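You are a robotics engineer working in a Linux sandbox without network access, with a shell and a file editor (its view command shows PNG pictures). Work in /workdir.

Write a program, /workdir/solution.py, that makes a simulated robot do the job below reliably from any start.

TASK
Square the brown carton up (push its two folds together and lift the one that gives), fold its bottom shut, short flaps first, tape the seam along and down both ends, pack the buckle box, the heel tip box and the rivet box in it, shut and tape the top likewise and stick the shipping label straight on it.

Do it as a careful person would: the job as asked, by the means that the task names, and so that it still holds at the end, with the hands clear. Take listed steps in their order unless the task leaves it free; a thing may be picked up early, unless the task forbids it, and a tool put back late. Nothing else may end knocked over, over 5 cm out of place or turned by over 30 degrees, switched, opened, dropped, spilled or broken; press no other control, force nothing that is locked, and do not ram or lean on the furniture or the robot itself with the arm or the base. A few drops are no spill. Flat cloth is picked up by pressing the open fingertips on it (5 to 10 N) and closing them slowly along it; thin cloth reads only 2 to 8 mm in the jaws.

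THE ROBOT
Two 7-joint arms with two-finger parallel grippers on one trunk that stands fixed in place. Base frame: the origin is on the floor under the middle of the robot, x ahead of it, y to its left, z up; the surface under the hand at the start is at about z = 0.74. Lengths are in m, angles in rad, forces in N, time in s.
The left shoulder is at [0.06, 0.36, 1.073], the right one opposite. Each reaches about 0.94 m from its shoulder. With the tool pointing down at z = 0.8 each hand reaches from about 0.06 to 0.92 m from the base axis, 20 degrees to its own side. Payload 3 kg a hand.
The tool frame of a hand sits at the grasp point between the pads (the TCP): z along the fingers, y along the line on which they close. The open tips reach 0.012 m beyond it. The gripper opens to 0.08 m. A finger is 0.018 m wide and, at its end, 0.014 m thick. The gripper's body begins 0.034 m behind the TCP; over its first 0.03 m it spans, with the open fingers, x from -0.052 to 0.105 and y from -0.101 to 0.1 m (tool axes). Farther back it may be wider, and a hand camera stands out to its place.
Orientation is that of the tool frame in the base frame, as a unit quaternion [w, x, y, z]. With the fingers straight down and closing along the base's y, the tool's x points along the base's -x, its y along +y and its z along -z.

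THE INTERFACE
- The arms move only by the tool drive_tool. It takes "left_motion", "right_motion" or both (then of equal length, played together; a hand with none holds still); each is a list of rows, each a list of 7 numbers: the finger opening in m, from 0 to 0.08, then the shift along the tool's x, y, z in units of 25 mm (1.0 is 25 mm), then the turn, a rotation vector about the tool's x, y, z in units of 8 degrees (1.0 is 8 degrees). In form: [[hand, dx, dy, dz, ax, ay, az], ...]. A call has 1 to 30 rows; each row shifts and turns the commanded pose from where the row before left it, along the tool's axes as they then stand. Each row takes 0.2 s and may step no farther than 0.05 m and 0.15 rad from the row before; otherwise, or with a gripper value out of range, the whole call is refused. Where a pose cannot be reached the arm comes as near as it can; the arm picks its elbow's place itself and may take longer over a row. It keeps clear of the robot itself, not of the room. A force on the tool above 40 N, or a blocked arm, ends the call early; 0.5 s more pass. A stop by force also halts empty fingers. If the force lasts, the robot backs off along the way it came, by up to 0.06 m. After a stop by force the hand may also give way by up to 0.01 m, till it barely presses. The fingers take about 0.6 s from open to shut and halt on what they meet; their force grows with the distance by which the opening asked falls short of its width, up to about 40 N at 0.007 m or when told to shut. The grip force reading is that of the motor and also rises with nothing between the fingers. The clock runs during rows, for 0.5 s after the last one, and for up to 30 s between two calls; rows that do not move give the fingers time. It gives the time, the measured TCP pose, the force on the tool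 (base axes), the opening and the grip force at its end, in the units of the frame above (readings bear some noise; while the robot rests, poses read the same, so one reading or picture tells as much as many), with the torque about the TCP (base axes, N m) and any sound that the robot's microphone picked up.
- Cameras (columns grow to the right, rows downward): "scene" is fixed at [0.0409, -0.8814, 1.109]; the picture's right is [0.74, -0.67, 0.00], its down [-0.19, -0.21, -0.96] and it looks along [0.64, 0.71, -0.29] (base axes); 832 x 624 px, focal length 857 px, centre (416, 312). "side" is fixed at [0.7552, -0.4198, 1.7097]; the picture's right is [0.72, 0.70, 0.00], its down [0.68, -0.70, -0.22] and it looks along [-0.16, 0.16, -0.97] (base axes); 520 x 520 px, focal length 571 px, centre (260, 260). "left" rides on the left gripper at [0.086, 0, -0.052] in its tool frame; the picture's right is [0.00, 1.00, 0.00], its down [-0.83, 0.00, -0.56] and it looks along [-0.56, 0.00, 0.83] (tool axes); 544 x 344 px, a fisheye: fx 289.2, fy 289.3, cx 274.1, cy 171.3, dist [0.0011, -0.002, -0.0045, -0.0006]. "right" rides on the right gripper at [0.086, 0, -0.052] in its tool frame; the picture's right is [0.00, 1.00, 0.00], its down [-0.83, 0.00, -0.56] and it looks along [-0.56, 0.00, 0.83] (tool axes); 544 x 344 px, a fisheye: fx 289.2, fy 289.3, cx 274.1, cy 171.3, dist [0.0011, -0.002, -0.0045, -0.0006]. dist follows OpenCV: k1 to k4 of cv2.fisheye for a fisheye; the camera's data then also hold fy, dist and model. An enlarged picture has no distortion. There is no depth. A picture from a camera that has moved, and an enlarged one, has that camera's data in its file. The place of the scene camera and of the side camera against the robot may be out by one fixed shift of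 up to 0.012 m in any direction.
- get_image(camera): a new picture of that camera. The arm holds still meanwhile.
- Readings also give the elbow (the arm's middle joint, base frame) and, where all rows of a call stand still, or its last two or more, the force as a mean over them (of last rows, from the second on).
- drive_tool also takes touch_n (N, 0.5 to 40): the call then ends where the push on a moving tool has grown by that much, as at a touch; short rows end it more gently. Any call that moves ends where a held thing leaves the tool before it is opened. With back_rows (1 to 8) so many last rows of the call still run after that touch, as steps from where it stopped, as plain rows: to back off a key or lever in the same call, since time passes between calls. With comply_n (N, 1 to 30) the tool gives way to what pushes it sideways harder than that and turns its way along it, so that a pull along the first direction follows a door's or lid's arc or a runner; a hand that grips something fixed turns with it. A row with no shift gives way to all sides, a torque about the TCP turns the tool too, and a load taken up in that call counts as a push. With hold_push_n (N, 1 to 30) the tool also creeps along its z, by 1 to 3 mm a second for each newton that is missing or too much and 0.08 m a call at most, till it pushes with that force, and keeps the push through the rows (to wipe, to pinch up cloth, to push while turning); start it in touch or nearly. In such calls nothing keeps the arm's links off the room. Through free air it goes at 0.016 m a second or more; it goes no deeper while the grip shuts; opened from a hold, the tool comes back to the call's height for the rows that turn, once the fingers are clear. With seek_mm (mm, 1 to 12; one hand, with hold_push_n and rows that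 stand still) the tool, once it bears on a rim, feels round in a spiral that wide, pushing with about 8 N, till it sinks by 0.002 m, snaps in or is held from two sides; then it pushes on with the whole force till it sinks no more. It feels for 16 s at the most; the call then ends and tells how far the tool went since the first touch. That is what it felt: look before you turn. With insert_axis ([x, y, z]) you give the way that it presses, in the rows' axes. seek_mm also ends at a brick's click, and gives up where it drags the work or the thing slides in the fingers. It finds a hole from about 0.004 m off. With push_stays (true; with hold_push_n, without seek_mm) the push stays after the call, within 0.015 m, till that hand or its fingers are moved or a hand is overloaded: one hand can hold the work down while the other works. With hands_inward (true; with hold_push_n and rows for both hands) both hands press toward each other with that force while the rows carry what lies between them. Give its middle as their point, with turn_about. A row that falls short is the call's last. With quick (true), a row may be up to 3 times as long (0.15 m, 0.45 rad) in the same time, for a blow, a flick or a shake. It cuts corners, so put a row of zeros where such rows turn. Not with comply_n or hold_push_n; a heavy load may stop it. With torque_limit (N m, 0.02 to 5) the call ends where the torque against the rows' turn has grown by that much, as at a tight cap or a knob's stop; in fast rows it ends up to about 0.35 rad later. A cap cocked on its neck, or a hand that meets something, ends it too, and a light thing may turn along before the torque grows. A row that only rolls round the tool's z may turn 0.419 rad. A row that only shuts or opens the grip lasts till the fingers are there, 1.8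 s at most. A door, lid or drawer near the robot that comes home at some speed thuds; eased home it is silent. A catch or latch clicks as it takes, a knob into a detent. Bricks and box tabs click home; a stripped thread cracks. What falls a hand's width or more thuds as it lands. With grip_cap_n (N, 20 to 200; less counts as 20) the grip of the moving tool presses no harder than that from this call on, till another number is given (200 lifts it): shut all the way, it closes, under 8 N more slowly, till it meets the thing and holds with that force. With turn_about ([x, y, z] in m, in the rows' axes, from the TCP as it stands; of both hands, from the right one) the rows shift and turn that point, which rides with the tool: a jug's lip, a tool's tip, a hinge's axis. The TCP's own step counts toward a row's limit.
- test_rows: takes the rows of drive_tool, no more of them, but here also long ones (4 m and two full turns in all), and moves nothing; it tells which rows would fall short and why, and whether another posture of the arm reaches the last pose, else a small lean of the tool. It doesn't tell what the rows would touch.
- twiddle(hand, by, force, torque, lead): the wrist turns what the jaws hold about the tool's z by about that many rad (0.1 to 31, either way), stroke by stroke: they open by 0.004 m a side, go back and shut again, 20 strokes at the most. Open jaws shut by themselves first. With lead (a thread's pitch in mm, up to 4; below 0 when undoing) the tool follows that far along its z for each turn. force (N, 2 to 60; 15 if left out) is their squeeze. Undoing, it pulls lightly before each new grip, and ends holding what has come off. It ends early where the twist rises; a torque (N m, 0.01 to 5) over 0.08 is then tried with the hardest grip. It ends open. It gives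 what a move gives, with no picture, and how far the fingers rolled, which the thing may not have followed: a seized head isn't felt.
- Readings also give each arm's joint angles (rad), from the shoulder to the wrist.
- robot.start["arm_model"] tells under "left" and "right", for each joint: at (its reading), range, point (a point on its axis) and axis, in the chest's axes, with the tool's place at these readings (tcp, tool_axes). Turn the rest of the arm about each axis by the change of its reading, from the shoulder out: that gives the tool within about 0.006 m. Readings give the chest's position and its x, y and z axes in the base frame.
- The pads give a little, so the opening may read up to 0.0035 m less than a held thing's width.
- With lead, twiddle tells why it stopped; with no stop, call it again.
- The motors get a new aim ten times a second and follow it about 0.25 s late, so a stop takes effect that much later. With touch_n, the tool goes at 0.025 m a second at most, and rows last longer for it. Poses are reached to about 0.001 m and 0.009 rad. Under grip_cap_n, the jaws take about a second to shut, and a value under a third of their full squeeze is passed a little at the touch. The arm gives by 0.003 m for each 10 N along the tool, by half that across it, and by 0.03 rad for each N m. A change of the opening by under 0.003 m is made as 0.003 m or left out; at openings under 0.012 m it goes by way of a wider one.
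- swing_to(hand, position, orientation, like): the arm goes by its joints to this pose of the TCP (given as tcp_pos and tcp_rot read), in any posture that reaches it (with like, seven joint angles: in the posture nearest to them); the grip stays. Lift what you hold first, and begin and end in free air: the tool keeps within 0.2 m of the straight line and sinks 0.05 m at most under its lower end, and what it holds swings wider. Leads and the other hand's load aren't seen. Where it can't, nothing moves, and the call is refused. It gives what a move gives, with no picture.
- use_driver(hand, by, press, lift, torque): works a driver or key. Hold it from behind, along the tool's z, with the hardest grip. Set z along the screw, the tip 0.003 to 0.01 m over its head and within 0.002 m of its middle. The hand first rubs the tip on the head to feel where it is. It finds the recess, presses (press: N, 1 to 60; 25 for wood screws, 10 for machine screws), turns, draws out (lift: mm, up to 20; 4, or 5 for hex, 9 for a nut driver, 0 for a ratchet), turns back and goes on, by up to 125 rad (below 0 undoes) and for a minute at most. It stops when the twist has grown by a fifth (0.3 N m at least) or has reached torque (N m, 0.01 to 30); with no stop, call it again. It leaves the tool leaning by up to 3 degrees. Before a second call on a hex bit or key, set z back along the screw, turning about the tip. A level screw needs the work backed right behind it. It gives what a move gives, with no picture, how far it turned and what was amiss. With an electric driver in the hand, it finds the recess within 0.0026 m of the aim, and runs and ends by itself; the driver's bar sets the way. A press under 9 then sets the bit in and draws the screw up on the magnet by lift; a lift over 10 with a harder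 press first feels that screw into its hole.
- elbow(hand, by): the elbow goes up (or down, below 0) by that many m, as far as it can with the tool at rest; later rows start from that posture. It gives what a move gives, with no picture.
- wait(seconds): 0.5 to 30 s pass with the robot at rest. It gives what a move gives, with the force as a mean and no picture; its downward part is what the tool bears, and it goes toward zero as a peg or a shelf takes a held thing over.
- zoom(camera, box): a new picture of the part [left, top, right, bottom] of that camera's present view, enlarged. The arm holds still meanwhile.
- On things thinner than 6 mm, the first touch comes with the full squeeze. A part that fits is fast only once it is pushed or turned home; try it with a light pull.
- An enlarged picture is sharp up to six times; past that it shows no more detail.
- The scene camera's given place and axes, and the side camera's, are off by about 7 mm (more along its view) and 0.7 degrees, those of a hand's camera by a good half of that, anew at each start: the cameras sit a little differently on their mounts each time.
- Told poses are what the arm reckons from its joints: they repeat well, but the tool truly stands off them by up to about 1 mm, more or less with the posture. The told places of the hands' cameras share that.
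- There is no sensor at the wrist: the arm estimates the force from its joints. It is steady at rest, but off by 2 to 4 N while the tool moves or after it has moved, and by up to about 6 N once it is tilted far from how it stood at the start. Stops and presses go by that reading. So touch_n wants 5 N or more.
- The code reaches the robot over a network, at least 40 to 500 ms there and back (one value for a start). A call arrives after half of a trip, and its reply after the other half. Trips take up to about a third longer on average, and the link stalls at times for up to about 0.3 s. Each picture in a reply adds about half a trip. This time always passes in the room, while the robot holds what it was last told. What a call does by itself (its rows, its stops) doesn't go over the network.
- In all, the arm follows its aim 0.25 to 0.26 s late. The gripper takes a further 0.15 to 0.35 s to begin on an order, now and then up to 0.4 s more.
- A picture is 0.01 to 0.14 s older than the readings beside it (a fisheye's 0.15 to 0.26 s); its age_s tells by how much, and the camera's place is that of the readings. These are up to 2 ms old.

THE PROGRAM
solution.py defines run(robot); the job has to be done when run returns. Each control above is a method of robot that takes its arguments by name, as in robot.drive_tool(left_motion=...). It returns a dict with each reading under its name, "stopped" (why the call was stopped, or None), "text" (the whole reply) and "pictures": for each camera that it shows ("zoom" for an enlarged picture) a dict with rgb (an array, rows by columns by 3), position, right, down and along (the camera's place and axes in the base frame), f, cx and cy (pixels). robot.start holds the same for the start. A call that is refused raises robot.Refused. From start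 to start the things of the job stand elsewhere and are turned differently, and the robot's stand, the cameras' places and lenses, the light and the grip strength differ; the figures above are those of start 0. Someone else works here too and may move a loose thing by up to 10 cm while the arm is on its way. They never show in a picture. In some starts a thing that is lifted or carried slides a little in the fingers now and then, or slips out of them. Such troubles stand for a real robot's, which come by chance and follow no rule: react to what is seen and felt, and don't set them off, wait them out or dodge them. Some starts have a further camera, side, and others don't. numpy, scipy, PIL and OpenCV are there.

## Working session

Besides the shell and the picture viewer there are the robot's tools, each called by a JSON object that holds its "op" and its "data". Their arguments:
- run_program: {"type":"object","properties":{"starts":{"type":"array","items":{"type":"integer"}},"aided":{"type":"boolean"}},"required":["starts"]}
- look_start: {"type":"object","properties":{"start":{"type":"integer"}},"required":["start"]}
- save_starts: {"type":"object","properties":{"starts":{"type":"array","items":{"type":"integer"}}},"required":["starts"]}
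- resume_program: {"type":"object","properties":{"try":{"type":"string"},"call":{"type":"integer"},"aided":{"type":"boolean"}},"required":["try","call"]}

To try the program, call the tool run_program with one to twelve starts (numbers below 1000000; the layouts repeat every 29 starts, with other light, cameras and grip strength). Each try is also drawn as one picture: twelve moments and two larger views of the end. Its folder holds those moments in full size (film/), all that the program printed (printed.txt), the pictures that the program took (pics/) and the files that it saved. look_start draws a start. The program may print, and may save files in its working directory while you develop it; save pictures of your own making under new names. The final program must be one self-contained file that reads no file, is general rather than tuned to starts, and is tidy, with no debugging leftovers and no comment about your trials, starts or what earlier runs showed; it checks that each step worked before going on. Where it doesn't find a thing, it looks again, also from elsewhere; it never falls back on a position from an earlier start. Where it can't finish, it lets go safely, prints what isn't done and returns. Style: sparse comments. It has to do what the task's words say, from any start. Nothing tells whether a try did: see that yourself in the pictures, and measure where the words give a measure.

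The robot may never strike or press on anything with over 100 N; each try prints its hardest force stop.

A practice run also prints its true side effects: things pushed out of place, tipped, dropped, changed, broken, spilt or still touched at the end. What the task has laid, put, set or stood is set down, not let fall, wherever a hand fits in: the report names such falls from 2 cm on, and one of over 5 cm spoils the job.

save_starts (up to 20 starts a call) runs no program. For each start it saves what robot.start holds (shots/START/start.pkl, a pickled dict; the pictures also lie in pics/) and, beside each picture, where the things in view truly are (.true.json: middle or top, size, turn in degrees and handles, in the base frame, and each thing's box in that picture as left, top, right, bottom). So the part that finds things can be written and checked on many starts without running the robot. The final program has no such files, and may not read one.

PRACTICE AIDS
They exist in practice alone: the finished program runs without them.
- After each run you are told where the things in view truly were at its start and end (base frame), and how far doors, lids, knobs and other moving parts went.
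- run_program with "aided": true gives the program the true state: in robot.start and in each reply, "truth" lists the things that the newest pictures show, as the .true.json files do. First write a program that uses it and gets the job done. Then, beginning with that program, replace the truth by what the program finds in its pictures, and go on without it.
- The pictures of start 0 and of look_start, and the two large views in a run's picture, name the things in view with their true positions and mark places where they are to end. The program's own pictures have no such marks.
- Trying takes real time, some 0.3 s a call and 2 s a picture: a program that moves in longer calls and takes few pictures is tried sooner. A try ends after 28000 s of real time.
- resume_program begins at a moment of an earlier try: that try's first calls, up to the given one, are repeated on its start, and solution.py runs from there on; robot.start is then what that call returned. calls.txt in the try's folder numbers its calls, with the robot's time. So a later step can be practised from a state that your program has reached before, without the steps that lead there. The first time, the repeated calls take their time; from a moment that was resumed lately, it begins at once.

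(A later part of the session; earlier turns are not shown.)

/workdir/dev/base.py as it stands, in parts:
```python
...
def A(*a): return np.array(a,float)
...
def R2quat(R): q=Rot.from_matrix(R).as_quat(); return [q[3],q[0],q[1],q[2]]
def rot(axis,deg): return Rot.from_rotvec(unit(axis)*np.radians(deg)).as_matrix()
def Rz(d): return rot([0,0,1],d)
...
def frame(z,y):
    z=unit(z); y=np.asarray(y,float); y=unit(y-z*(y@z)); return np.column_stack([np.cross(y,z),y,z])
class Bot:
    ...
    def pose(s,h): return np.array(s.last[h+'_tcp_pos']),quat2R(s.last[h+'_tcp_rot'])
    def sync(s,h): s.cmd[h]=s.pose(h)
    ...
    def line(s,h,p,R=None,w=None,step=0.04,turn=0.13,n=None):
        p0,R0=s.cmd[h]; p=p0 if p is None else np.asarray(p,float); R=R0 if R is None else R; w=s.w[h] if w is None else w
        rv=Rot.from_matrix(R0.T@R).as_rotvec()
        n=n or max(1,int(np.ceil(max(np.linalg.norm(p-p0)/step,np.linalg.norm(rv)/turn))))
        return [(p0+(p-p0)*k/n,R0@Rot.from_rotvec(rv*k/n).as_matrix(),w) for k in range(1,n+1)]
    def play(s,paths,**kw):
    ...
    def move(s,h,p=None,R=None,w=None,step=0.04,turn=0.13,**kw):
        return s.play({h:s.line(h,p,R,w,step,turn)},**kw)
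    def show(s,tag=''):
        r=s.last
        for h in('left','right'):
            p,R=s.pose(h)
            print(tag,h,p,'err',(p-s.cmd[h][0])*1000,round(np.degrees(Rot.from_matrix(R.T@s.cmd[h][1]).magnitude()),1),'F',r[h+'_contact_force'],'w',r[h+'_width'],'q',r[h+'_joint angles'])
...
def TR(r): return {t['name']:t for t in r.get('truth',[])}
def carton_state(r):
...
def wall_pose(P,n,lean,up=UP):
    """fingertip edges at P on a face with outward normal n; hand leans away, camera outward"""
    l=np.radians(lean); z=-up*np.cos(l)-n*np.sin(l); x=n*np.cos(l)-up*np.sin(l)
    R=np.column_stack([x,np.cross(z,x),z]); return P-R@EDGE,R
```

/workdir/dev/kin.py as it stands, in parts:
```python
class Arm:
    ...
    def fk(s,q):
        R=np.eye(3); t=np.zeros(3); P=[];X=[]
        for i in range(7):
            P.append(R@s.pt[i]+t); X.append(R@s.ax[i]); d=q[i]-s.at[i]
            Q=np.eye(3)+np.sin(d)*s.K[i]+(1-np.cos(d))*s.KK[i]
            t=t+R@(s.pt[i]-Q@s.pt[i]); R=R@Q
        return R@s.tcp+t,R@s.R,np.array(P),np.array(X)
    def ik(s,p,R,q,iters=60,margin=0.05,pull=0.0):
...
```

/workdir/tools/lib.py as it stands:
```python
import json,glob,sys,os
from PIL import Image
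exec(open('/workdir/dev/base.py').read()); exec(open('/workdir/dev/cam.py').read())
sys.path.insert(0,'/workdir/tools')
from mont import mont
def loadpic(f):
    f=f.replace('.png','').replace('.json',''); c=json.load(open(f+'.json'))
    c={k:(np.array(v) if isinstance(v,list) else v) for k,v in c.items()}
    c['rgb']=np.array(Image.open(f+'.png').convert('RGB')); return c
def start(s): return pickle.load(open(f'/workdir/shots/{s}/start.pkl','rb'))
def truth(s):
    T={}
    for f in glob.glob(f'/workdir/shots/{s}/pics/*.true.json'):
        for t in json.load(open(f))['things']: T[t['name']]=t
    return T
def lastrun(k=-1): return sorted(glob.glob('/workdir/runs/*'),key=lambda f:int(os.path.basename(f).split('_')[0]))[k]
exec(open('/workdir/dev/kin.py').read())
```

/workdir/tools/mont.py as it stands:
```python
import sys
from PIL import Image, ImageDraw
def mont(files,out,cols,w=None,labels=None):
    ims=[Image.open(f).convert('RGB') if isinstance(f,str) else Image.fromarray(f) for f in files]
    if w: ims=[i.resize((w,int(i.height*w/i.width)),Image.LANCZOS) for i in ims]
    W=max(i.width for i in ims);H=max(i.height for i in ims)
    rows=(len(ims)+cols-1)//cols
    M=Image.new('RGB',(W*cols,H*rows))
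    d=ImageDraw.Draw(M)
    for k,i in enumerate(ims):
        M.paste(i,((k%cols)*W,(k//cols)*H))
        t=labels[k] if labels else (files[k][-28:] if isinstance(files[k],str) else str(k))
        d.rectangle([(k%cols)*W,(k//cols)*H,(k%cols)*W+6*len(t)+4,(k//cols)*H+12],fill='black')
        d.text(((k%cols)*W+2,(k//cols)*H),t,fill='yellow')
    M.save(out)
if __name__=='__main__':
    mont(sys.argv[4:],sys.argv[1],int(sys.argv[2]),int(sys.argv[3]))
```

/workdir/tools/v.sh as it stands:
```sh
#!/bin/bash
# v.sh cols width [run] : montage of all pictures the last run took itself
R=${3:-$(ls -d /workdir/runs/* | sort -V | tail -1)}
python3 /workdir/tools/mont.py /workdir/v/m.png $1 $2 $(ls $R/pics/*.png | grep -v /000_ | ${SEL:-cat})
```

View /workdir/v/m.png

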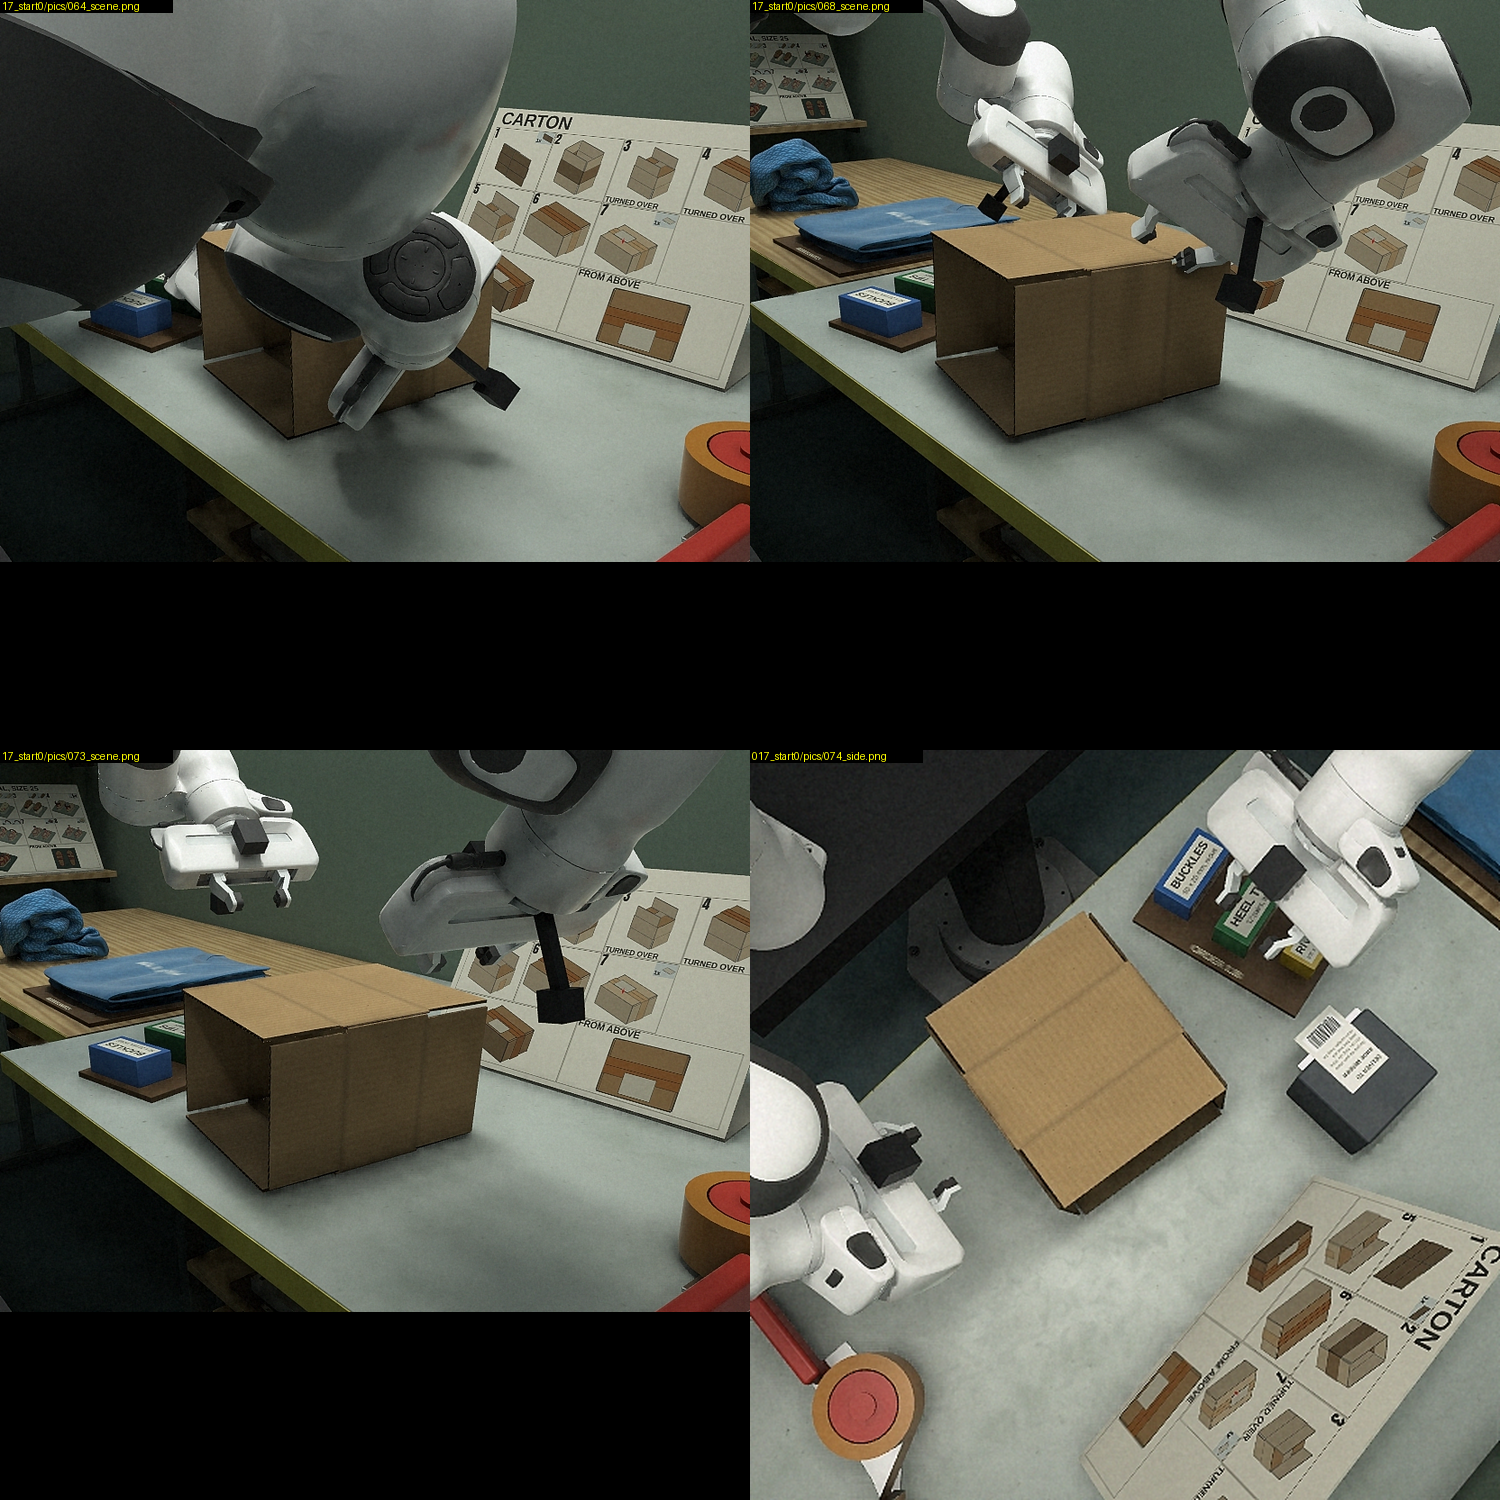

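```bash
cd /workdir; grep -v "^{" runs/017_start0/printed.txt | cut -c1-250; python3 - <<'E'
exec(open('tools/lib.py').read())
s=start(0)
for h in('left','right'): print(s['arm_model'][h]['range'])
E
```

```text
 left [ 0.5838 -0.0444  0.9647] err [0. 0. 0.] 0.0 F [-0.4, -0.9, -1.3] w 0.0399 q [-0.288, 0.597, 0.953, 1.948, 0.0, 0.602, -1.19]
 right [ 0.528  -0.4432  0.9445] err [0. 0. 0.] 0.0 F [0.1, -0.5, 0.0] w 0.0399 q [0.155, 0.007, -0.412, 2.421, 0.457, 0.808, -2.018]
 left [ 0.5732 -0.1004  0.9258] err [0.2316 0.2869 0.6787] 0.3 F [0.3, -1.7, -0.8] w 0.05 q [-0.295, 0.871, 1.045, 1.937, 0.066, 0.384, -1.335]
 right [ 0.5303 -0.4074  0.9255] err [ 0.4333 -0.0285  0.3787] 0.3 F [-1.9, 0.4, 0.0] w 0.05 q [0.073, 0.148, -0.415, 2.354, 0.96, 1.11, -2.436]
 left [ 0.5698 -0.1147  0.8246] err [0.4046 0.6322 0.1   ] 0.1 F [0.1, 0.1, -0.5] w 0.05 q [-0.047, 1.138, 0.799, 2.011, -0.216, -0.571, -1.738]
 right [ 0.5314 -0.3921  0.8243] err [ 0.9311  0.2087 -0.2   ] 0.4 F [-2.7, -0.7, 1.0] w 0.05 q [-1.696, 1.237, 1.182, 2.649, 0.279, -0.105, -2.939]
 t83.9 C[0.551, -0.257, 0.742] yaw-98.0 tilt0 rw92.6 | B: l0.0 r-0.0 f0.1 b0.0 | T: l0.0 r-0.0 b0.0   L [ 0.5698 -0.1147  0.8246] [0.1, 0.1, -0.5]  R [ 0.5314 -0.3921  0.8243] [-2.7, -0.7, 1.0] 
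 t86.3 C[0.551, -0.253, 0.742] yaw-98.0 tilt0 rw89.9 | B: l0.0 r-0.0 f0.1 b0.0 | T: l0.0 r-0.0 f0.1 b0.0   L [ 0.5689 -0.1316  0.8242] [2.2, 9.8, 0.0]  R [ 0.5332 -0.3768  0.8247] [-3.7, -11.4, 1.3] 
 t88.4 C[0.551, -0.253, 0.742] yaw-98.0 tilt0 rw89.9 | B: l0.0 r-0.0 f0.1 b0.0 | T: l0.0 r-0.0 f0.1 b0.0   L [ 0.5691 -0.1316  0.8442] [1.9, 8.3, -1.5]  R [ 0.5332 -0.3766  0.8443] [-2.5, -10.1, 0.3] 
STOP stopped in row 18 (right hand): the force on the tool passed its limit at 48 N (the readin
 t92.6 C[0.531, -0.246, 0.743] yaw-100.0 tilt2 rw87.6 | B: l0.0 r0.0 f1.2 b0.2 | T: l0.9 r0.9 f1.8 b0.8   L [ 0.572  -0.1346  0.9045] [0.2, -2.7, -2.3]  R [ 0.5449 -0.3776  0.9144] [-1.2, -0.9, 11.4] 
 left [ 0.572  -0.1346  0.9045] err [0. 0. 0.] 0.0 F [0.2, -2.7, -2.3] w 0.05 q [-0.075, 1.04, 0.897, 1.494, 0.251, 0.986, -1.054]
 right [ 0.5449 -0.3776  0.9144] err [0. 0. 0.] 0.0 F [-1.2, -0.9, 11.4] w 0.0493 q [-1.185, 0.614, 0.953, 2.086, 0.304, 1.253, -1.536]
STOP stopped in row 5 (right hand): the force on the tool passed its limit at 45 N (the reading
 t94.6 C[0.531, -0.247, 0.743] yaw-100.0 tilt2 rw87.5 | B: l0.0 r0.0 f1.2 b0.2 | T: l0.9 r0.7 f1.6 b0.8   L [ 0.5715 -0.1351  0.8963] [0.0, 0.3, -0.8]  R [ 0.5466 -0.3783  0.9152] [-2.2, -0.5, 10.7] 
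STOP stopped in row 5 (right hand): the force on the tool passed its limit at 44 N (the reading
 t96.3 C[0.532, -0.247, 0.743] yaw-99.0 tilt2 rw84.5 | B: l0.0 r0.0 f1.2 b0.2 | T: l0.9 r0.3 f2.0 b0.8   L [ 0.5716 -0.1299  0.8898] [-0.4, -1.4, -1.9]  R [ 0.5476 -0.3854  0.9145] [-1.1, 0.1, 12.2] 
 t98.5 C[0.532, -0.247, 0.742] yaw-99.0 tilt0 rw83.5 | B: l0.0 r0.0 b0.2 | T: l0.9 r0.2 b0.8   L [ 0.5782 -0.0606  0.9694] [0.3, -1.7, -0.9]  R [ 0.5243 -0.4471  0.9663] [-1.4, 1.1, 0.7] 
[[-2.86234, 2.86234], [-1.72788, 1.72788], [-2.86234, 2.86234], [0.10472, 3.03687], [-2.86234, 2.86234], [-0.57596, 3.12414], [-3.64774, 2.07694]]
[[-2.86234, 2.86234], [-1.72788, 1.72788], [-2.86234, 2.86234], [0.10472, 3.03687], [-2.86234, 2.86234], [-0.57596, 3.12414], [-3.64774, 2.07694]]
```

```bash
cd /workdir; cat > dev/e1.py <<'E'
def run(robot):
    b=Bot(robot)
    lx=Rz(-98)[:,0]; ly=Rz(-98)[:,1]
    C=A(0.551,-0.257,0.818)-lx*0.003-UP*0.0
    N={'left':-lx,'right':lx}
    def poses(C,half,roll,w=0.05,lean=45):
        up=rot(-lx,roll)@UP
        return {h:(*wall_pose(C+N[h]*half,N[h],lean,up),w) for h in N}
    def go(P,**kw):
        n=max(len(b.line(h,*P[h],step=kw.get('step',0.04))) for h in N); kw.pop('step',0)
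        return b.play({h:b.line(h,*P[h],n=n) for h in N},**kw)
    def sh(t):
        r=b.last; print(t,carton_state(r)[:52],b.pose('left')[0],b.pose('right')[0],r['left_contact_force'],r['right_contact_force'])
    go({h:(p+UP*0.1,R,w) for h,(p,R,w) in poses(C,0.14,0).items()})
    go(poses(C,0.12,0)); sh('free')
    go(poses(C+UP*0.01,0.12,0),step=0.002); sh('free up')
    go(poses(C,0.12,0),step=0.002); sh('free down')
    for ov in (0.005,0.01):
        go(poses(C,0.1085-ov,0),step=0.003); sh('squeeze')
        for z in (0.004,0.01,0.02):
            go(poses(C+UP*z,0.1085-ov,0),step=0.002); sh(z)
        b.last=robot.wait(seconds=3); sh('wait')
        go(poses(C,0.1085-ov,0),step=0.002); sh('down')
    go(poses(C,0.12,0)); sh('free')
    go({h:(p+UP*0.1,R,w) for h,(p,R,w) in poses(C,0.14,0).items()})
    P=C+UP*0.1
    R=frame(-UP,ly*-1); R=R if R[:,0]@lx>0 else frame(-UP,ly)
    b.move('right',P+UP*0.05,R); b.move('right',P); b.move('right',P-UP*0.02,touch_n=5); sh('touch')
    P=b.cmd['right'][0]-UP*0.003; b.move('right',P); sh('press')
    for k in range(3):
        P=P-ly*0.01; b.move('right',P,step=0.002); sh('drag')
E
cat dev/base.py dev/cam.py dev/e1.py > solution.py
```

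```text
(no output)
```

{"op": "resume_program", "data": {"try": "013_start0", "call": 41, "aided": true}}

```text
start 0: the program ran to its end; ended at 125 s after 25 calls; force stops 0; side effects: ct carton back is still touched; picture: runs/018_start0/film.png
truly, at the start (base frame, m): brown carton middle [0.55, -0.288, 0.742], turned -98.0 degrees; buckle box middle [0.436, 0.031, 0.766], turned 101.0 degrees; brown carton inside top [0.509, -0.282, 0.818], turned -98.0 degrees; heel tip box middle [0.522, 0.048, 0.767], turned 101.0 degrees; rivet box middle [0.604, 0.064, 0.764], turned 101.0 degrees; shipping label middle [0.722, -0.034, 0.815], turned -91.0 degrees; brown carton front bottom flap middle [0.465, -0.275, 0.742], turned to 0.0 degrees (shut 90.0, open 0.0); brown carton left bottom flap middle [0.473, -0.246, 0.748], turned to 0.0 degrees (shut 90.0, open 0.0); brown carton back bottom flap middle [0.444, -0.424, 0.751], turned to 0.0 degrees (shut 90.0, open 0.0); brown carton right bottom flap middle [0.443, -0.454, 0.744], turned to -0.0 degrees (shut 90.0, open 0.0); brown carton left wall middle [0.555, -0.258, 0.748], turned to 2.0 degrees (shut 90.0, open 0.0); brown carton back wall middle [0.529, -0.436, 0.751], turned to 178.0 degrees (shut 90.0, open 0.0); brown carton right wall middle [0.525, -0.466, 0.744], turned to 2.0 degrees (shut 90.0, open 0.0); order board middle [0.521, 0.038, 0.744], turned 11.0 degrees; brown carton left top flap middle [0.636, -0.269, 0.748], turned to 0.0 degrees (shut 90.0, open 0.0); brown carton front top flap middle [0.636, -0.3, 0.742], turned to 0.0 degrees (shut 90.0, open 0.0)
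truly, at the end (base frame, m): brown carton middle [0.525, -0.264, 0.742], turned -98.0 degrees; buckle box middle [0.436, 0.031, 0.766], turned 101.0 degrees; heel tip box middle [0.522, 0.048, 0.767], turned 101.0 degrees; rivet box middle [0.604, 0.064, 0.764], turned 101.0 degrees; shipping label middle [0.722, -0.034, 0.815], turned -91.0 degrees; brown carton back wall middle [0.526, -0.255, 0.895], turned to 86.7 degrees (shut 90.0, open 0.0); brown carton back bottom flap middle [0.441, -0.243, 0.895], turned to 0.1 degrees (shut 90.0, open 0.0); brown carton back top flap middle [0.612, -0.267, 0.895], turned to 0.1 degrees (shut 90.0, open 0.0); brown carton left wall middle [0.541, -0.154, 0.819], turned to 93.3 degrees (shut 90.0, open 0.0); brown carton left top flap middle [0.623, -0.166, 0.819], turned to 0.0 degrees (shut 90.0, open 0.0); brown carton right wall middle [0.511, -0.365, 0.819], turned to 93.3 degrees (shut 90.0, open 0.0); brown carton left bottom flap middle [0.459, -0.142, 0.818], turned to 0.0 degrees (shut 90.0, open 0.0); brown carton right bottom flap middle [0.429, -0.354, 0.818], turned to -0.0 degrees (shut 90.0, open 0.0); brown carton right top flap middle [0.592, -0.377, 0.819], turned to -0.0 degrees (shut 90.0, open 0.0); brown carton front bottom flap middle [0.44, -0.252, 0.742], turned to 0.3 degrees (shut 90.0, open 0.0); brown carton front top flap middle [0.611, -0.276, 0.742], turned to 0.1 degrees (shut 90.0, open 0.0)
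truly, parts that move: brown carton front bottom flap turns from 90 (shut) to 0 (open) degrees: 0 at the start, 0 to 0.3 on the way, 0.3 at the end; brown carton left bottom flap turns from 90 (shut) to 0 (open) degrees: 0 at the start, 0 to 0 on the way, 0 at the end; brown carton back bottom flap turns from 90 (shut) to 0 (open) degrees: 0 at the start, 0 to 0.1 on the way, 0.1 at the end; brown carton right bottom flap turns from 90 (shut) to 0 (open) degrees: -0 at the start, -0 to -0 on the way, -0 at the end; brown carton left wall turns from 90 (shut) to 0 (open) degrees: 2 at the start, 2 to 112.4 on the way, 93.3 at the end; brown carton back wall turns from 90 (shut) to 0 (open) degrees: 178 at the start, 67.6 to 178 on the way, 86.7 at the end; brown carton right wall turns from 90 (shut) to 0 (open) degrees: 2 at the start, 2 to 112.4 on the way, 93.3 at the end; brown carton left top flap turns from 90 (shut) to 0 (open) degrees: 0 at the start, 0 to 0 on the way, 0 at the end
2   0.8234] [ 0.535 -0.376  0.825] [0.5, 8.3, -1.2] [-2.7, -10.0, 1.3]
0.01 C[0.551, -0.256, 0.742] yaw-98.0 tilt0 rw91.9 | B: l [ 0.5705 -0.1318  0.8301] [ 0.5348 -0.3761  0.8306] [0.8, 9.7, -1.6] [-3.0, -11.7, 0.9]
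0.02 C[0.551, -0.256, 0.742] yaw-98.0 tilt0 rw91.5 | B: l [ 0.5708 -0.1321  0.8401] [ 0.5343 -0.3761  0.8406] [2.2, 7.4, -1.9] [-3.1, -9.0, 1.0]
wait C[0.551, -0.256, 0.742] yaw-98.0 tilt0 rw91.6 | B: l [ 0.5708 -0.1321  0.8402] [ 0.5345 -0.3761  0.8411] [2.3, 7.4, -1.9] [-2.5, -9.2, 1.0]
down C[0.551, -0.256, 0.742] yaw-98.0 tilt0 rw91.4 | B: l [ 0.5707 -0.1323  0.82  ] [ 0.5346 -0.3768  0.8209] [2.0, 9.1, -0.2] [-3.0, -8.7, 0.8]
squeeze C[0.552, -0.256, 0.742] yaw-98.0 tilt0 rw91.7 | B: l [ 0.573  -0.1324  0.82  ] [ 0.5349 -0.3762  0.8215] [2.9, 18.6, -1.1] [-5.1, -18.8, 1.4]
0.004 C[0.551, -0.256, 0.742] yaw-98.0 tilt0 rw92.0 | B: l [ 0.5722 -0.1321  0.8231] [ 0.5355 -0.3759  0.8248] [1.9, 18.1, -1.7] [-4.1, -17.9, 1.6]
0.01 C[0.55, -0.263, 0.76] yaw-98.0 tilt10 rw108.9 | B: l [ 0.5699 -0.1365  0.8302] [ 0.5362 -0.3718  0.8309] [1.1, 9.1, -0.6] [-3.4, -10.0, 2.8]
0.02 C[0.55, -0.264, 0.766] yaw-98.0 tilt14 rw112.4 | B:  [ 0.5694 -0.1387  0.8406] [ 0.5356 -0.3696  0.8407] [2.1, 4.5, 0.2] [-2.1, -6.2, 1.4]
wait C[0.55, -0.264, 0.766] yaw-98.0 tilt14 rw112.4 | B:  [ 0.5694 -0.1387  0.8406] [ 0.5356 -0.3696  0.8407] [1.9, 4.5, 0.2] [-2.1, -6.2, 1.3]
down C[0.55, -0.263, 0.759] yaw-98.0 tilt9 rw108.2 | B: l [ 0.5705 -0.1364  0.8208] [ 0.5359 -0.3725  0.8214] [2.5, 10.2, 0.3] [-3.1, -11.6, 3.0]
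free C[0.549, -0.266, 0.742] yaw-98.0 tilt0 rw94.1 | B: l [ 0.5702 -0.12    0.8203] [ 0.5323 -0.3878  0.8202] [0.3, -1.6, -1.2] [-0.8, -0.3, 0.8]
STOP stopped in row 1 (right hand): the force on the tool changed by as much as was asked; the 
touch C[0.549, -0.266, 0.742] yaw-98.0 tilt0 rw92.9 | B: l [ 0.573  -0.1002  0.92  ] [ 0.5512 -0.2539  0.9086] [0.8, -1.7, -0.4] [-0.5, -0.6, 0.8]
press C[0.549, -0.266, 0.742] yaw-98.0 tilt0 rw93.0 | B: l [ 0.5729 -0.1002  0.9201] [ 0.5513 -0.2534  0.9085] [0.9, -1.7, -0.4] [-2.4, -0.1, 6.7]
drag C[0.543, -0.265, 0.742] yaw-98.0 tilt0 rw93.1 | B: l [ 0.5731 -0.1001  0.92  ] [ 0.5428 -0.2524  0.9088] [0.4, -1.0, -0.6] [3.4, -1.0, 5.0]
drag C[0.533, -0.264, 0.742] yaw-98.0 tilt0 rw93.2 | B: l [ 0.573  -0.1002  0.92  ] [ 0.5319 -0.2511  0.9088] [0.7, -1.1, -0.6] [0.6, 0.2, 4.8]
drag C[0.525, -0.264, 0.742] yaw-98.0 tilt0 rw93.3 | B: l [ 0.573  -0.1002  0.92  ] [ 0.5223 -0.2499  0.9087] [0.6, -1.4, -0.8] [1.6, -0.5, 5.6]
```

```bash
cd /workdir; head -8 runs/018_start0/printed.txt | cut -c1-250
```

```text
free C[0.551, -0.257, 0.742] yaw-98.0 tilt0 rw92.6 | B: l [ 0.5697 -0.1204  0.8199] [ 0.5325 -0.3873  0.8206] [0.3, -1.0, -1.6] [-2.4, -0.5, 2.0]
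free up C[0.551, -0.257, 0.742] yaw-98.0 tilt0 rw92.6 | B: l [ 0.5708 -0.1199  0.8304] [ 0.5327 -0.3874  0.8305] [0.3, -1.6, -2.1] [-1.2, -0.1, 0.9]
free down C[0.551, -0.257, 0.742] yaw-98.0 tilt0 rw92.6 | B: l [ 0.5699 -0.1203  0.8208] [ 0.5324 -0.3878  0.8203] [-0.4, -1.2, -0.7] [-2.1, -0.1, 0.8]
squeeze C[0.551, -0.256, 0.742] yaw-98.0 tilt0 rw92.2 | B: l [ 0.5705 -0.1316  0.8194] [ 0.5346 -0.3759  0.8211] [1.6, 9.0, -1.2] [-3.2, -10.6, 1.3]
0.004 C[0.551, -0.256, 0.742] yaw-98.0 tilt0 rw92.0 | B: l [ 0.5705 -0.132   0.8234] [ 0.535 -0.376  0.825] [0.5, 8.3, -1.2] [-2.7, -10.0, 1.3]
0.01 C[0.551, -0.256, 0.742] yaw-98.0 tilt0 rw91.9 | B: l [ 0.5705 -0.1318  0.8301] [ 0.5348 -0.3761  0.8306] [0.8, 9.7, -1.6] [-3.0, -11.7, 0.9]
0.02 C[0.551, -0.256, 0.742] yaw-98.0 tilt0 rw91.5 | B: l [ 0.5708 -0.1321  0.8401] [ 0.5343 -0.3761  0.8406] [2.2, 7.4, -1.9] [-3.1, -9.0, 1.0]
wait C[0.551, -0.256, 0.742] yaw-98.0 tilt0 rw91.6 | B: l [ 0.5708 -0.1321  0.8402] [ 0.5345 -0.3761  0.8411] [2.3, 7.4, -1.9] [-2.5, -9.2, 1.0]
```

View /workdir/runs/018_start0/film.png

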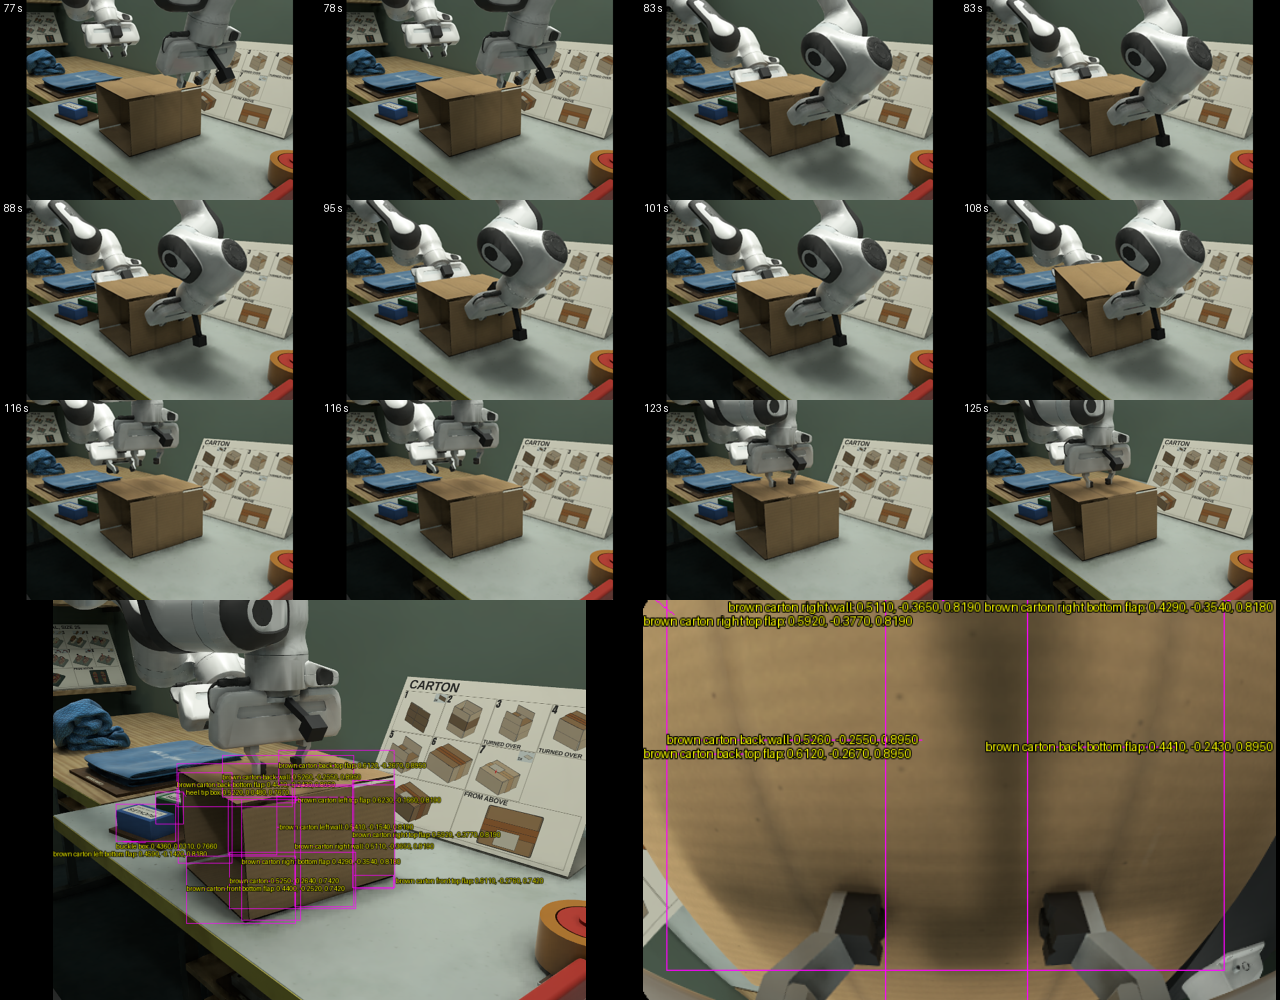

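```bash
cd /workdir
cat >> tools/lib.py <<'E'
def margin(arm,q): return np.minimum(q-arm.lim[:,0],arm.lim[:,1]-q)
def follow(arm,path,q,pull=0.02):
    out=[]
    for p,R in path:
        q,e=arm.ik(p,R,q,iters=12,pull=pull,margin=0.02); out.append((q,e))
    return out
def best(arm,path,n=12,seed=0):
    rng=np.random.default_rng(seed); res=[]
    for k in range(n):
        q=arm.at if k==0 else rng.uniform(arm.lim[:,0]*0.7,arm.lim[:,1]*0.7)
        q,e=arm.ik(*path[0],q,iters=80,pull=0.05)
        if e>3e-3: continue
        o=follow(arm,path,q); res.append((max(e for q,e in o),min(margin(arm,q).min() for q,e in o),o[0][0],o[-1][0],min(arm.fk(q)[2][3][2] for q,e in o)))
    return sorted(res,key=lambda r:(r[0]>2e-3,-r[1]))
def interp(a,b,n):
    rv=Rot.from_matrix(a[1].T@b[1]).as_rotvec()
    return [(a[0]+(b[0]-a[0])*k/n,a[1]@Rot.from_rotvec(rv*k/n).as_matrix()) for k in range(1,n+1)]
E
python3 - <<'E'
exec(open('tools/lib.py').read())
s=start(0); arms={h:Arm(s['arm_model'][h]) for h in('left','right')}
C=A(0.551,-0.257,0.818)
for yaw in(-98,-60,-30,0):
  lx=Rz(yaw)[:,0]; ly=Rz(yaw)[:,1]
  for ob in(0,):
    for sg in(1,-1):
        R0=frame(Rz(ob)@ly,UP*sg); p0=-ly*0.1+UP*0.077
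        path=[]
        for t in np.linspace(0,90,10):
            Q=rot(-lx,t); c=C+UP*(0.01+0.078*(np.cos(np.radians(t))-1)+0.123*np.sin(np.radians(t)))
            path.append((c+Q@p0,Q@R0))
        r=best(arms['right'],path)
        print(yaw,ob,sg,'cam',R0[:,0].round(1),[(round(a,4),round(m,2),q0.round(1),q1.round(1),round(z,2)) for a,m,q0,q1,z in r[:1]])
E
```

```text
-98 0 1 cam [ 0.1  1.  -0. ] [(np.float64(0.2976), np.float64(0.02), array([-0.4,  0.3,  0.9,  3. , -2.5,  1.7, -1.8]), array([-2.6, -0.8,  2.4,  1.2, -2.7, -0.6, -1.6]), np.float64(1.26))]
-98 0 -1 cam [-0.1 -1.   0. ] [(np.float64(0.0), np.float64(0.1), array([ 1.1,  0.2, -0.4,  2.9, -2.3,  1.5,  1.6]), array([ 1.1,  0.3, -1. ,  2.1,  0.4,  0.9, -1.5]), np.float64(1.36))]
-60 0 1 cam [-0.5  0.9  0. ] [(np.float64(0.0), np.float64(0.08), array([-1.1,  0.2,  0.8,  2.9,  2.3,  1.4, -1.7]), array([-1.8, -0.5,  1.9,  2.1,  0.6,  1. ,  0.9]), np.float64(1.34))]
-60 0 -1 cam [ 0.5 -0.9  0. ] [(np.float64(0.2913), np.float64(0.02), array([-1.5,  0.5,  1.1,  2.9,  2.2,  1.2,  1.3]), array([-0.1,  0.7,  0.6,  1.2,  2.7, -0.6,  1.5]), np.float64(1.26))]
-30 0 1 cam [-0.9  0.5  0. ] [(np.float64(0.0), np.float64(0.4), array([ 0.4,  0.5, -0.8,  2.6,  1.8,  1.9, -1.3]), array([ 0.6,  0.2, -0.3,  2.2,  0.1,  0.8,  0.8]), np.float64(1.33))]
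-30 0 -1 cam [ 0.9 -0.5  0. ] [(np.float64(0.3357), np.float64(0.02), array([-1.2,  0.5,  0.7,  2.6,  1.5,  1.3,  1.8]), array([-1.6, -1.5,  1.3,  2. ,  1.4,  1.8,  2.1]), np.float64(1.1))]
0 0 1 cam [-1.  0.  0.] [(np.float64(0.0), np.float64(0.73), array([-1.3,  0.9,  0.9,  2.1,  0.7,  1.3, -0.9]), array([-1.4, -0.7,  1.6,  2.2,  0.8,  1.1, -0.2]), np.float64(1.23))]
0 0 -1 cam [1. 0. 0.] [(np.float64(0.0), np.float64(0.15), array([-1.7,  1.6,  1.2,  2.2, -0. ,  1.1, -3.4]), array([-1. ,  0.3,  1.4,  2.3, -0.4,  0.9, -2.5]), np.float64(1.05))]
```

```bash
cd /workdir; cat >> dev/base.py <<'E'
def swing(b,h,p,R,like=None):
    kw={} if like is None else dict(like=[float(v) for v in like])
    b.last=b.r.swing_to(hand=h,position=[float(v) for v in p],orientation=[float(v) for v in R2quat(R)],**kw); b.sync(h)
    if b.last['stopped']: print('swing',b.last['stopped'])
def dump(r,key='brown'):
    for k,v in TR(r).items():
        if key in k: print(k,{a:v[a] for a in v if a in('centre','yaw','tilt','axis','pivot','now')})
E
cat > dev/e1.py <<'E'
def run(robot):
    b=Bot(robot)
    lx=Rz(-98)[:,0]; ly=Rz(-98)[:,1]
    C=A(0.551,-0.257,0.818)-lx*0.003
    R0=frame(ly,-UP); p0=-ly*0.100+UP*0.077
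    b.move('left',A(0.5,0.1,1.05))
    b.move('right',A(0.5,-0.4,1.05),w=0.04)
    swing(b,'right',C+p0-ly*0.03+UP*0.14,R0,[1.1,0.2,-0.4,2.9,-2.3,1.5,1.6]); b.show()
    b.move('right',C+p0-ly*0.045+UP*0.14,R0); b.move('right',C+p0-ly*0.045,R0,step=0.02); b.show()
    b.move('right',C+p0,R0,step=0.01); b.show()
    def sh(t): r=b.last; print(t,carton_state(r),r['right_contact_force'],r['right_ft_torque'],r['right_width'],r['right_grasp_force'])
    sh('open')
    b.move('right',w=0.0,grip_cap_n=25); b.move('right'); sh('shut')
    robot.get_image(camera='scene')
    b.move('right',C+p0+UP*0.02,step=0.005); sh('lift')
    for ts in([10,20,30],[40,50,60],[70,80,90]):
        path=[]
        for t in np.arange(ts[0]-7.5,ts[-1]+0.1,2.5):
            Q=rot(-lx,t); c=C+UP*(0.02+0.078*(np.cos(np.radians(t))-1)+0.123*np.sin(np.radians(t)))
            path.append((c+Q@p0,Q@R0,0.0))
        b.play({'right':path}); sh(t); b.show()
    robot.get_image(camera='scene')
    p,R=b.cmd['right']
    Z=Rz(98); c2=A(0.52,-0.27,c[2]); b.move('right',c2+Z@(p-c),Z@R,turn=0.08); sh('yaw'); b.show()
    b.move('right',b.cmd['right'][0]-UP*0.021,step=0.004); sh('down')
    b.move('right',w=0.03); sh('open'); b.move('right',b.cmd['right'][0]+UP*0.08); sh('up')
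    robot.get_image(camera='scene'); dump(robot.get_image(camera='side'))
E
cat dev/base.py dev/cam.py dev/e1.py > solution.py
```

```text
(no output)
```

{"op": "resume_program", "data": {"try": "013_start0", "call": 41, "aided": true}}

```text
start 0: the program ran to its end; ended at 115 s after 20 calls; force stops 0; side effects: none; picture: runs/019_start0/film.png
truly, at the start (base frame, m): brown carton middle [0.55, -0.288, 0.742], turned -98.0 degrees; buckle box middle [0.436, 0.031, 0.766], turned 101.0 degrees; brown carton inside top [0.509, -0.282, 0.818], turned -98.0 degrees; heel tip box middle [0.522, 0.048, 0.767], turned 101.0 degrees; rivet box middle [0.604, 0.064, 0.764], turned 101.0 degrees; shipping label middle [0.722, -0.034, 0.815], turned -91.0 degrees; brown carton front bottom flap middle [0.465, -0.275, 0.742], turned to 0.0 degrees (shut 90.0, open 0.0); brown carton left bottom flap middle [0.473, -0.246, 0.748], turned to 0.0 degrees (shut 90.0, open 0.0); brown carton back bottom flap middle [0.444, -0.424, 0.751], turned to 0.0 degrees (shut 90.0, open 0.0); brown carton right bottom flap middle [0.443, -0.454, 0.744], turned to -0.0 degrees (shut 90.0, open 0.0); brown carton left wall middle [0.555, -0.258, 0.748], turned to 2.0 degrees (shut 90.0, open 0.0); brown carton back wall middle [0.529, -0.436, 0.751], turned to 178.0 degrees (shut 90.0, open 0.0); brown carton right wall middle [0.525, -0.466, 0.744], turned to 2.0 degrees (shut 90.0, open 0.0); order board middle [0.521, 0.038, 0.744], turned 11.0 degrees; brown carton left top flap middle [0.636, -0.269, 0.748], turned to 0.0 degrees (shut 90.0, open 0.0); brown carton front top flap middle [0.636, -0.3, 0.742], turned to 0.0 degrees (shut 90.0, open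 0.0)
truly, at the end (base frame, m): brown carton middle [0.551, -0.257, 0.742], turned -98.0 degrees; buckle box middle [0.436, 0.031, 0.766], turned 101.0 degrees; heel tip box middle [0.522, 0.048, 0.767], turned 101.0 degrees; rivet box middle [0.604, 0.064, 0.764], turned 101.0 degrees; shipping label middle [0.722, -0.034, 0.815], turned -91.0 degrees; brown carton back bottom flap middle [0.466, -0.238, 0.895], turned to 0.0 degrees (shut 90.0, open 0.0); brown carton back wall middle [0.552, -0.25, 0.895], turned to 87.4 degrees (shut 90.0, open 0.0); order board middle [0.521, 0.038, 0.744], turned 11.0 degrees; brown carton left bottom flap middle [0.484, -0.136, 0.819], turned to 0.0 degrees (shut 90.0, open 0.0); brown carton back top flap middle [0.638, -0.262, 0.895], turned to 0.0 degrees (shut 90.0, open 0.0); brown carton left wall middle [0.566, -0.148, 0.819], turned to 92.6 degrees (shut 90.0, open 0.0); brown carton right bottom flap middle [0.455, -0.348, 0.819], turned to -0.0 degrees (shut 90.0, open 0.0); brown carton right wall middle [0.537, -0.359, 0.819], turned to 92.6 degrees (shut 90.0, open 0.0); brown carton left top flap middle [0.648, -0.159, 0.819], turned to 0.0 degrees (shut 90.0, open 0.0); brown carton front bottom flap middle [0.466, -0.245, 0.742], turned to 0.1 degrees (shut 90.0, open 0.0); label feeder middle [0.76, -0.035, 0.777], turned -91.0 degrees
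truly, parts that move: brown carton front bottom flap turns from 90 (shut) to 0 (open) degrees: 0 at the start, 0 to 0.1 on the way, 0.1 at the end; brown carton left bottom flap turns from 90 (shut) to 0 (open) degrees: 0 at the start, 0 to 0 on the way, 0 at the end; brown carton back bottom flap turns from 90 (shut) to 0 (open) degrees: 0 at the start, 0 to 0 on the way, 0 at the end; brown carton right bottom flap turns from 90 (shut) to 0 (open) degrees: -0 at the start, -0 to -0 on the way, -0 at the end; brown carton left wall turns from 90 (shut) to 0 (open) degrees: 2 at the start, 2 to 92.6 on the way, 92.6 at the end; brown carton back wall turns from 90 (shut) to 0 (open) degrees: 178 at the start, 87.4 to 178 on the way, 87.4 at the end; brown carton right wall turns from 90 (shut) to 0 (open) degrees: 2 at the start, 2 to 92.6 on the way, 92.6 at the end; brown carton left top flap turns from 90 (shut) to 0 (open) degrees: 0 at the start, 0 to 0 on the way, 0 at the end
.0 b0.0  [-0.8, -0.7, 0.1] [-0.34, -0.18, 0.22] 0.0 24.0
 left [0.5003 0.1003 1.0493] err [ 0.3  0.3 -0.7] 0.2 F [0.6, -0.6, -1.0] w 0.0399 q [-1.492, 0.398, 1.95, 2.377, 0.176, 0.75, -1.377]
 right [ 0.5367 -0.2526  1.1628] err [-90.9682  12.1455 179.8   ] 45.3 F [-0.8, -0.7, 0.1] w 0.0 q [-0.944, -0.443, 1.021, 2.044, -2.848, -0.569, 1.702]
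yaw C[0.551, -0.257, 0.742] yaw-98.0 tilt0 rw92.6 | B: l0.0 r-0.0 f0.1 b0.0 | T: l0.0 r-0.0 b0.0  [-1.0, -0.6, 0.0] [-0.24, -0.26, 0.26] 0.0 23.1
 left [0.5003 0.1004 1.0493] err [ 0.3  0.4 -0.7] 0.1 F [-0.5, -1.3, -1.0] w 0.0399 q [-1.494, 0.4, 1.951, 2.377, 0.176, 0.75, -1.377]
 right [ 0.4627 -0.1851  1.0798] err [-57.3   7.9  96.8] 45.6 F [-1.0, -0.6, 0.0] w 0.0 q [-0.789, -0.698, 1.066, 2.334, -2.615, -0.468, 0.007]
down C[0.551, -0.257, 0.742] yaw-98.0 tilt0 rw92.6 | B: l0.0 r-0.0 f0.1 b0.0 | T: l0.0 r-0.0 b0.0  [-1.5, -0.9, -0.8] [-0.31, -0.39, 0.3] 0.0 23.6
open C[0.551, -0.257, 0.742] yaw-98.0 tilt0 rw92.6 | B: l0.0 r-0.0 f0.1 b0.0 | T: l0.0 r-0.0 b0.0  [-1.1, -1.4, -1.1] [-0.24, -0.37, 0.24] 0.0301 0.1
up C[0.551, -0.257, 0.742] yaw-98.0 tilt0 rw92.6 | B: l0.0 r-0.0 f0.1 b0.0 | T: l0.0 b0.0  [-0.5, -0.7, -1.7] [-0.21, -0.2, 0.13] 0.0301 0.1
brown carton {'centre': [0.551, -0.257, 0.742], 'yaw': -98.0, 'tilt': 0}
brown carton back bottom flap {'centre': [0.466, -0.238, 0.895], 'axis': [-0.14, -0.99, 0.0], 'pivot': [0.504, -0.243, 0.895], 'now': 0.0}
brown carton back wall {'centre': [0.552, -0.25, 0.895], 'axis': [-0.99, 0.14, 0.0], 'pivot': [0.538, -0.354, 0.893], 'now': 87.4}
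brown carton left bottom flap {'centre': [0.484, -0.136, 0.819], 'axis': [0.01, 0.04, 1.0], 'pivot': [0.522, -0.142, 0.819], 'now': 0.0}
brown carton back top flap {'centre': [0.638, -0.262, 0.895], 'axis': [0.14, 0.99, 0.0], 'pivot': [0.6, -0.257, 0.895], 'now': 0.0}
brown carton left wall {'centre': [0.566, -0.148, 0.819], 'axis': [-0.99, 0.14, 0.0], 'pivot': [0.566, -0.146, 0.894], 'now': 92.6}
brown carton right bottom flap {'centre': [0.455, -0.348, 0.819], 'axis': [-0.01, -0.04, -1.0], 'pivot': [0.493, -0.353, 0.819], 'now': -0.0}
brown carton right wall {'centre': [0.537, -0.359, 0.819], 'axis': [-0.99, 0.14, 0.0], 'pivot': [0.537, -0.361, 0.743], 'now': 92.6}
brown carton left top flap {'centre': [0.648, -0.159, 0.819], 'axis': [-0.01, -0.04, -1.0], 'pivot': [0.61, -0.154, 0.819], 'now': 0.0}
brown carton front bottom flap {'centre': [0.466, -0.245, 0.742], 'axis': [0.14, 0.99, 0.0], 'pivot': [0.503, -0.25, 0.742], 'now': 0.1}
```

```bash
cd /workdir; SEL="tail -4" bash tools/v.sh 2 650; grep -v "^ left" $(ls -d runs/* | tail -1)/printed.txt | head -16 | cut -c1-200
```

```text
 right [ 0.423  -0.2357  1.0348] err [0. 0. 0.] 0.0 F [-1.9, -0.2, -0.2] w 0.0399 q [-0.073, -0.7, 0.81, 3.032, -2.162, 0.81, 1.398]
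 right [ 0.4076 -0.2342  1.0339] err [ -0.2286  -0.3509 138.9   ] 0.2 F [-2.1, 0.4, 0.0] w 0.0399 q [-0.414, -1.292, 1.321, 2.951, -2.241, 0.243, 1.932]
 right [ 0.4526 -0.2401  1.0342] err [  0.2093   0.0119 139.2   ] 0.3 F [-2.9, -0.3, 0.1] w 0.0399 q [-0.559, -1.004, 1.269, 2.887, -2.327, 0.494, 1.85]
open C[0.551, -0.257, 0.742] yaw-98.0 tilt0 rw92.6 | B: l0.0 r-0.0 f0.1 b0.0 | T: l0.0 r-0.0 b0.0  [-2.9, -0.3, 0.1] [-0.29, -0.11, 0.31] 0.0399 0.1
shut C[0.551, -0.257, 0.742] yaw-98.0 tilt0 rw92.6 | B: l0.0 r-0.0 f0.1 b0.0 | T: l0.0 r-0.0 b0.0  [-2.8, -0.4, 0.1] [-0.29, -0.11, 0.33] 0.0 23.6
lift C[0.551, -0.257, 0.742] yaw-98.0 tilt0 rw92.6 | B: l0.0 r-0.0 f0.1 b0.0 | T: l0.0 r-0.0 b0.0  [-2.6, 0.4, -0.7] [-0.41, -0.31, 0.19] 0.0 24.0
30.0 C[0.551, -0.257, 0.742] yaw-98.0 tilt0 rw92.6 | B: l0.0 r-0.0 b0.0 | T: l0.0 r-0.0 b0.0  [-1.2, 0.1, -0.5] [-0.43, -0.15, 0.08] 0.0 23.7
 right [ 0.5038 -0.247   1.1448] err [  0.0169   0.3346 139.0661] 0.3 F [-1.2, 0.1, -0.5] w 0.0 q [-0.717, -0.712, 0.791, 2.409, -2.429, -0.272, 1.332]
60.0 C[0.551, -0.257, 0.742] yaw-98.0 tilt0 rw92.6 | B: l0.0 r-0.0 b0.0 | T: l0.0 r-0.0 b0.0  [-1.3, -0.1, -0.5] [-0.31, -0.33, 0.33] 0.0 23.2
 right [ 0.5354 -0.2517  1.1646] err [-32.5391   4.6512 133.9763] 15.7 F [-1.3, -0.1, -0.5] w 0.0 q [-0.944, -0.457, 1.021, 2.046, -2.848, -0.571, 1.712]
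90.0 C[0.551, -0.257, 0.742] yaw-98.0 tilt0 rw92.6 | B: l0.0 r-0.0 b0.0 | T: l0.0 r-0.0 b0.0  [-0.8, -0.7, 0.1] [-0.34, -0.18, 0.22] 0.0 24.0
 right [ 0.5367 -0.2526  1.1628] err [-90.9682  12.1455 179.8   ] 45.3 F [-0.8, -0.7, 0.1] w 0.0 q [-0.944, -0.443, 1.021, 2.044, -2.848, -0.569, 1.702]
yaw C[0.551, -0.257, 0.742] yaw-98.0 tilt0 rw92.6 | B: l0.0 r-0.0 f0.1 b0.0 | T: l0.0 r-0.0 b0.0  [-1.0, -0.6, 0.0] [-0.24, -0.26, 0.26] 0.0 23.1
 right [ 0.4627 -0.1851  1.0798] err [-57.3   7.9  96.8] 45.6 F [-1.0, -0.6, 0.0] w 0.0 q [-0.789, -0.698, 1.066, 2.334, -2.615, -0.468, 0.007]
down C[0.551, -0.257, 0.742] yaw-98.0 tilt0 rw92.6 | B: l0.0 r-0.0 f0.1 b0.0 | T: l0.0 r-0.0 b0.0  [-1.5, -0.9, -0.8] [-0.31, -0.39, 0.3] 0.0 23.6
open C[0.551, -0.257, 0.742] yaw-98.0 tilt0 rw92.6 | B: l0.0 r-0.0 f0.1 b0.0 | T: l0.0 r-0.0 b0.0  [-1.1, -1.4, -1.1] [-0.24, -0.37, 0.24] 0.0301 0.1
```

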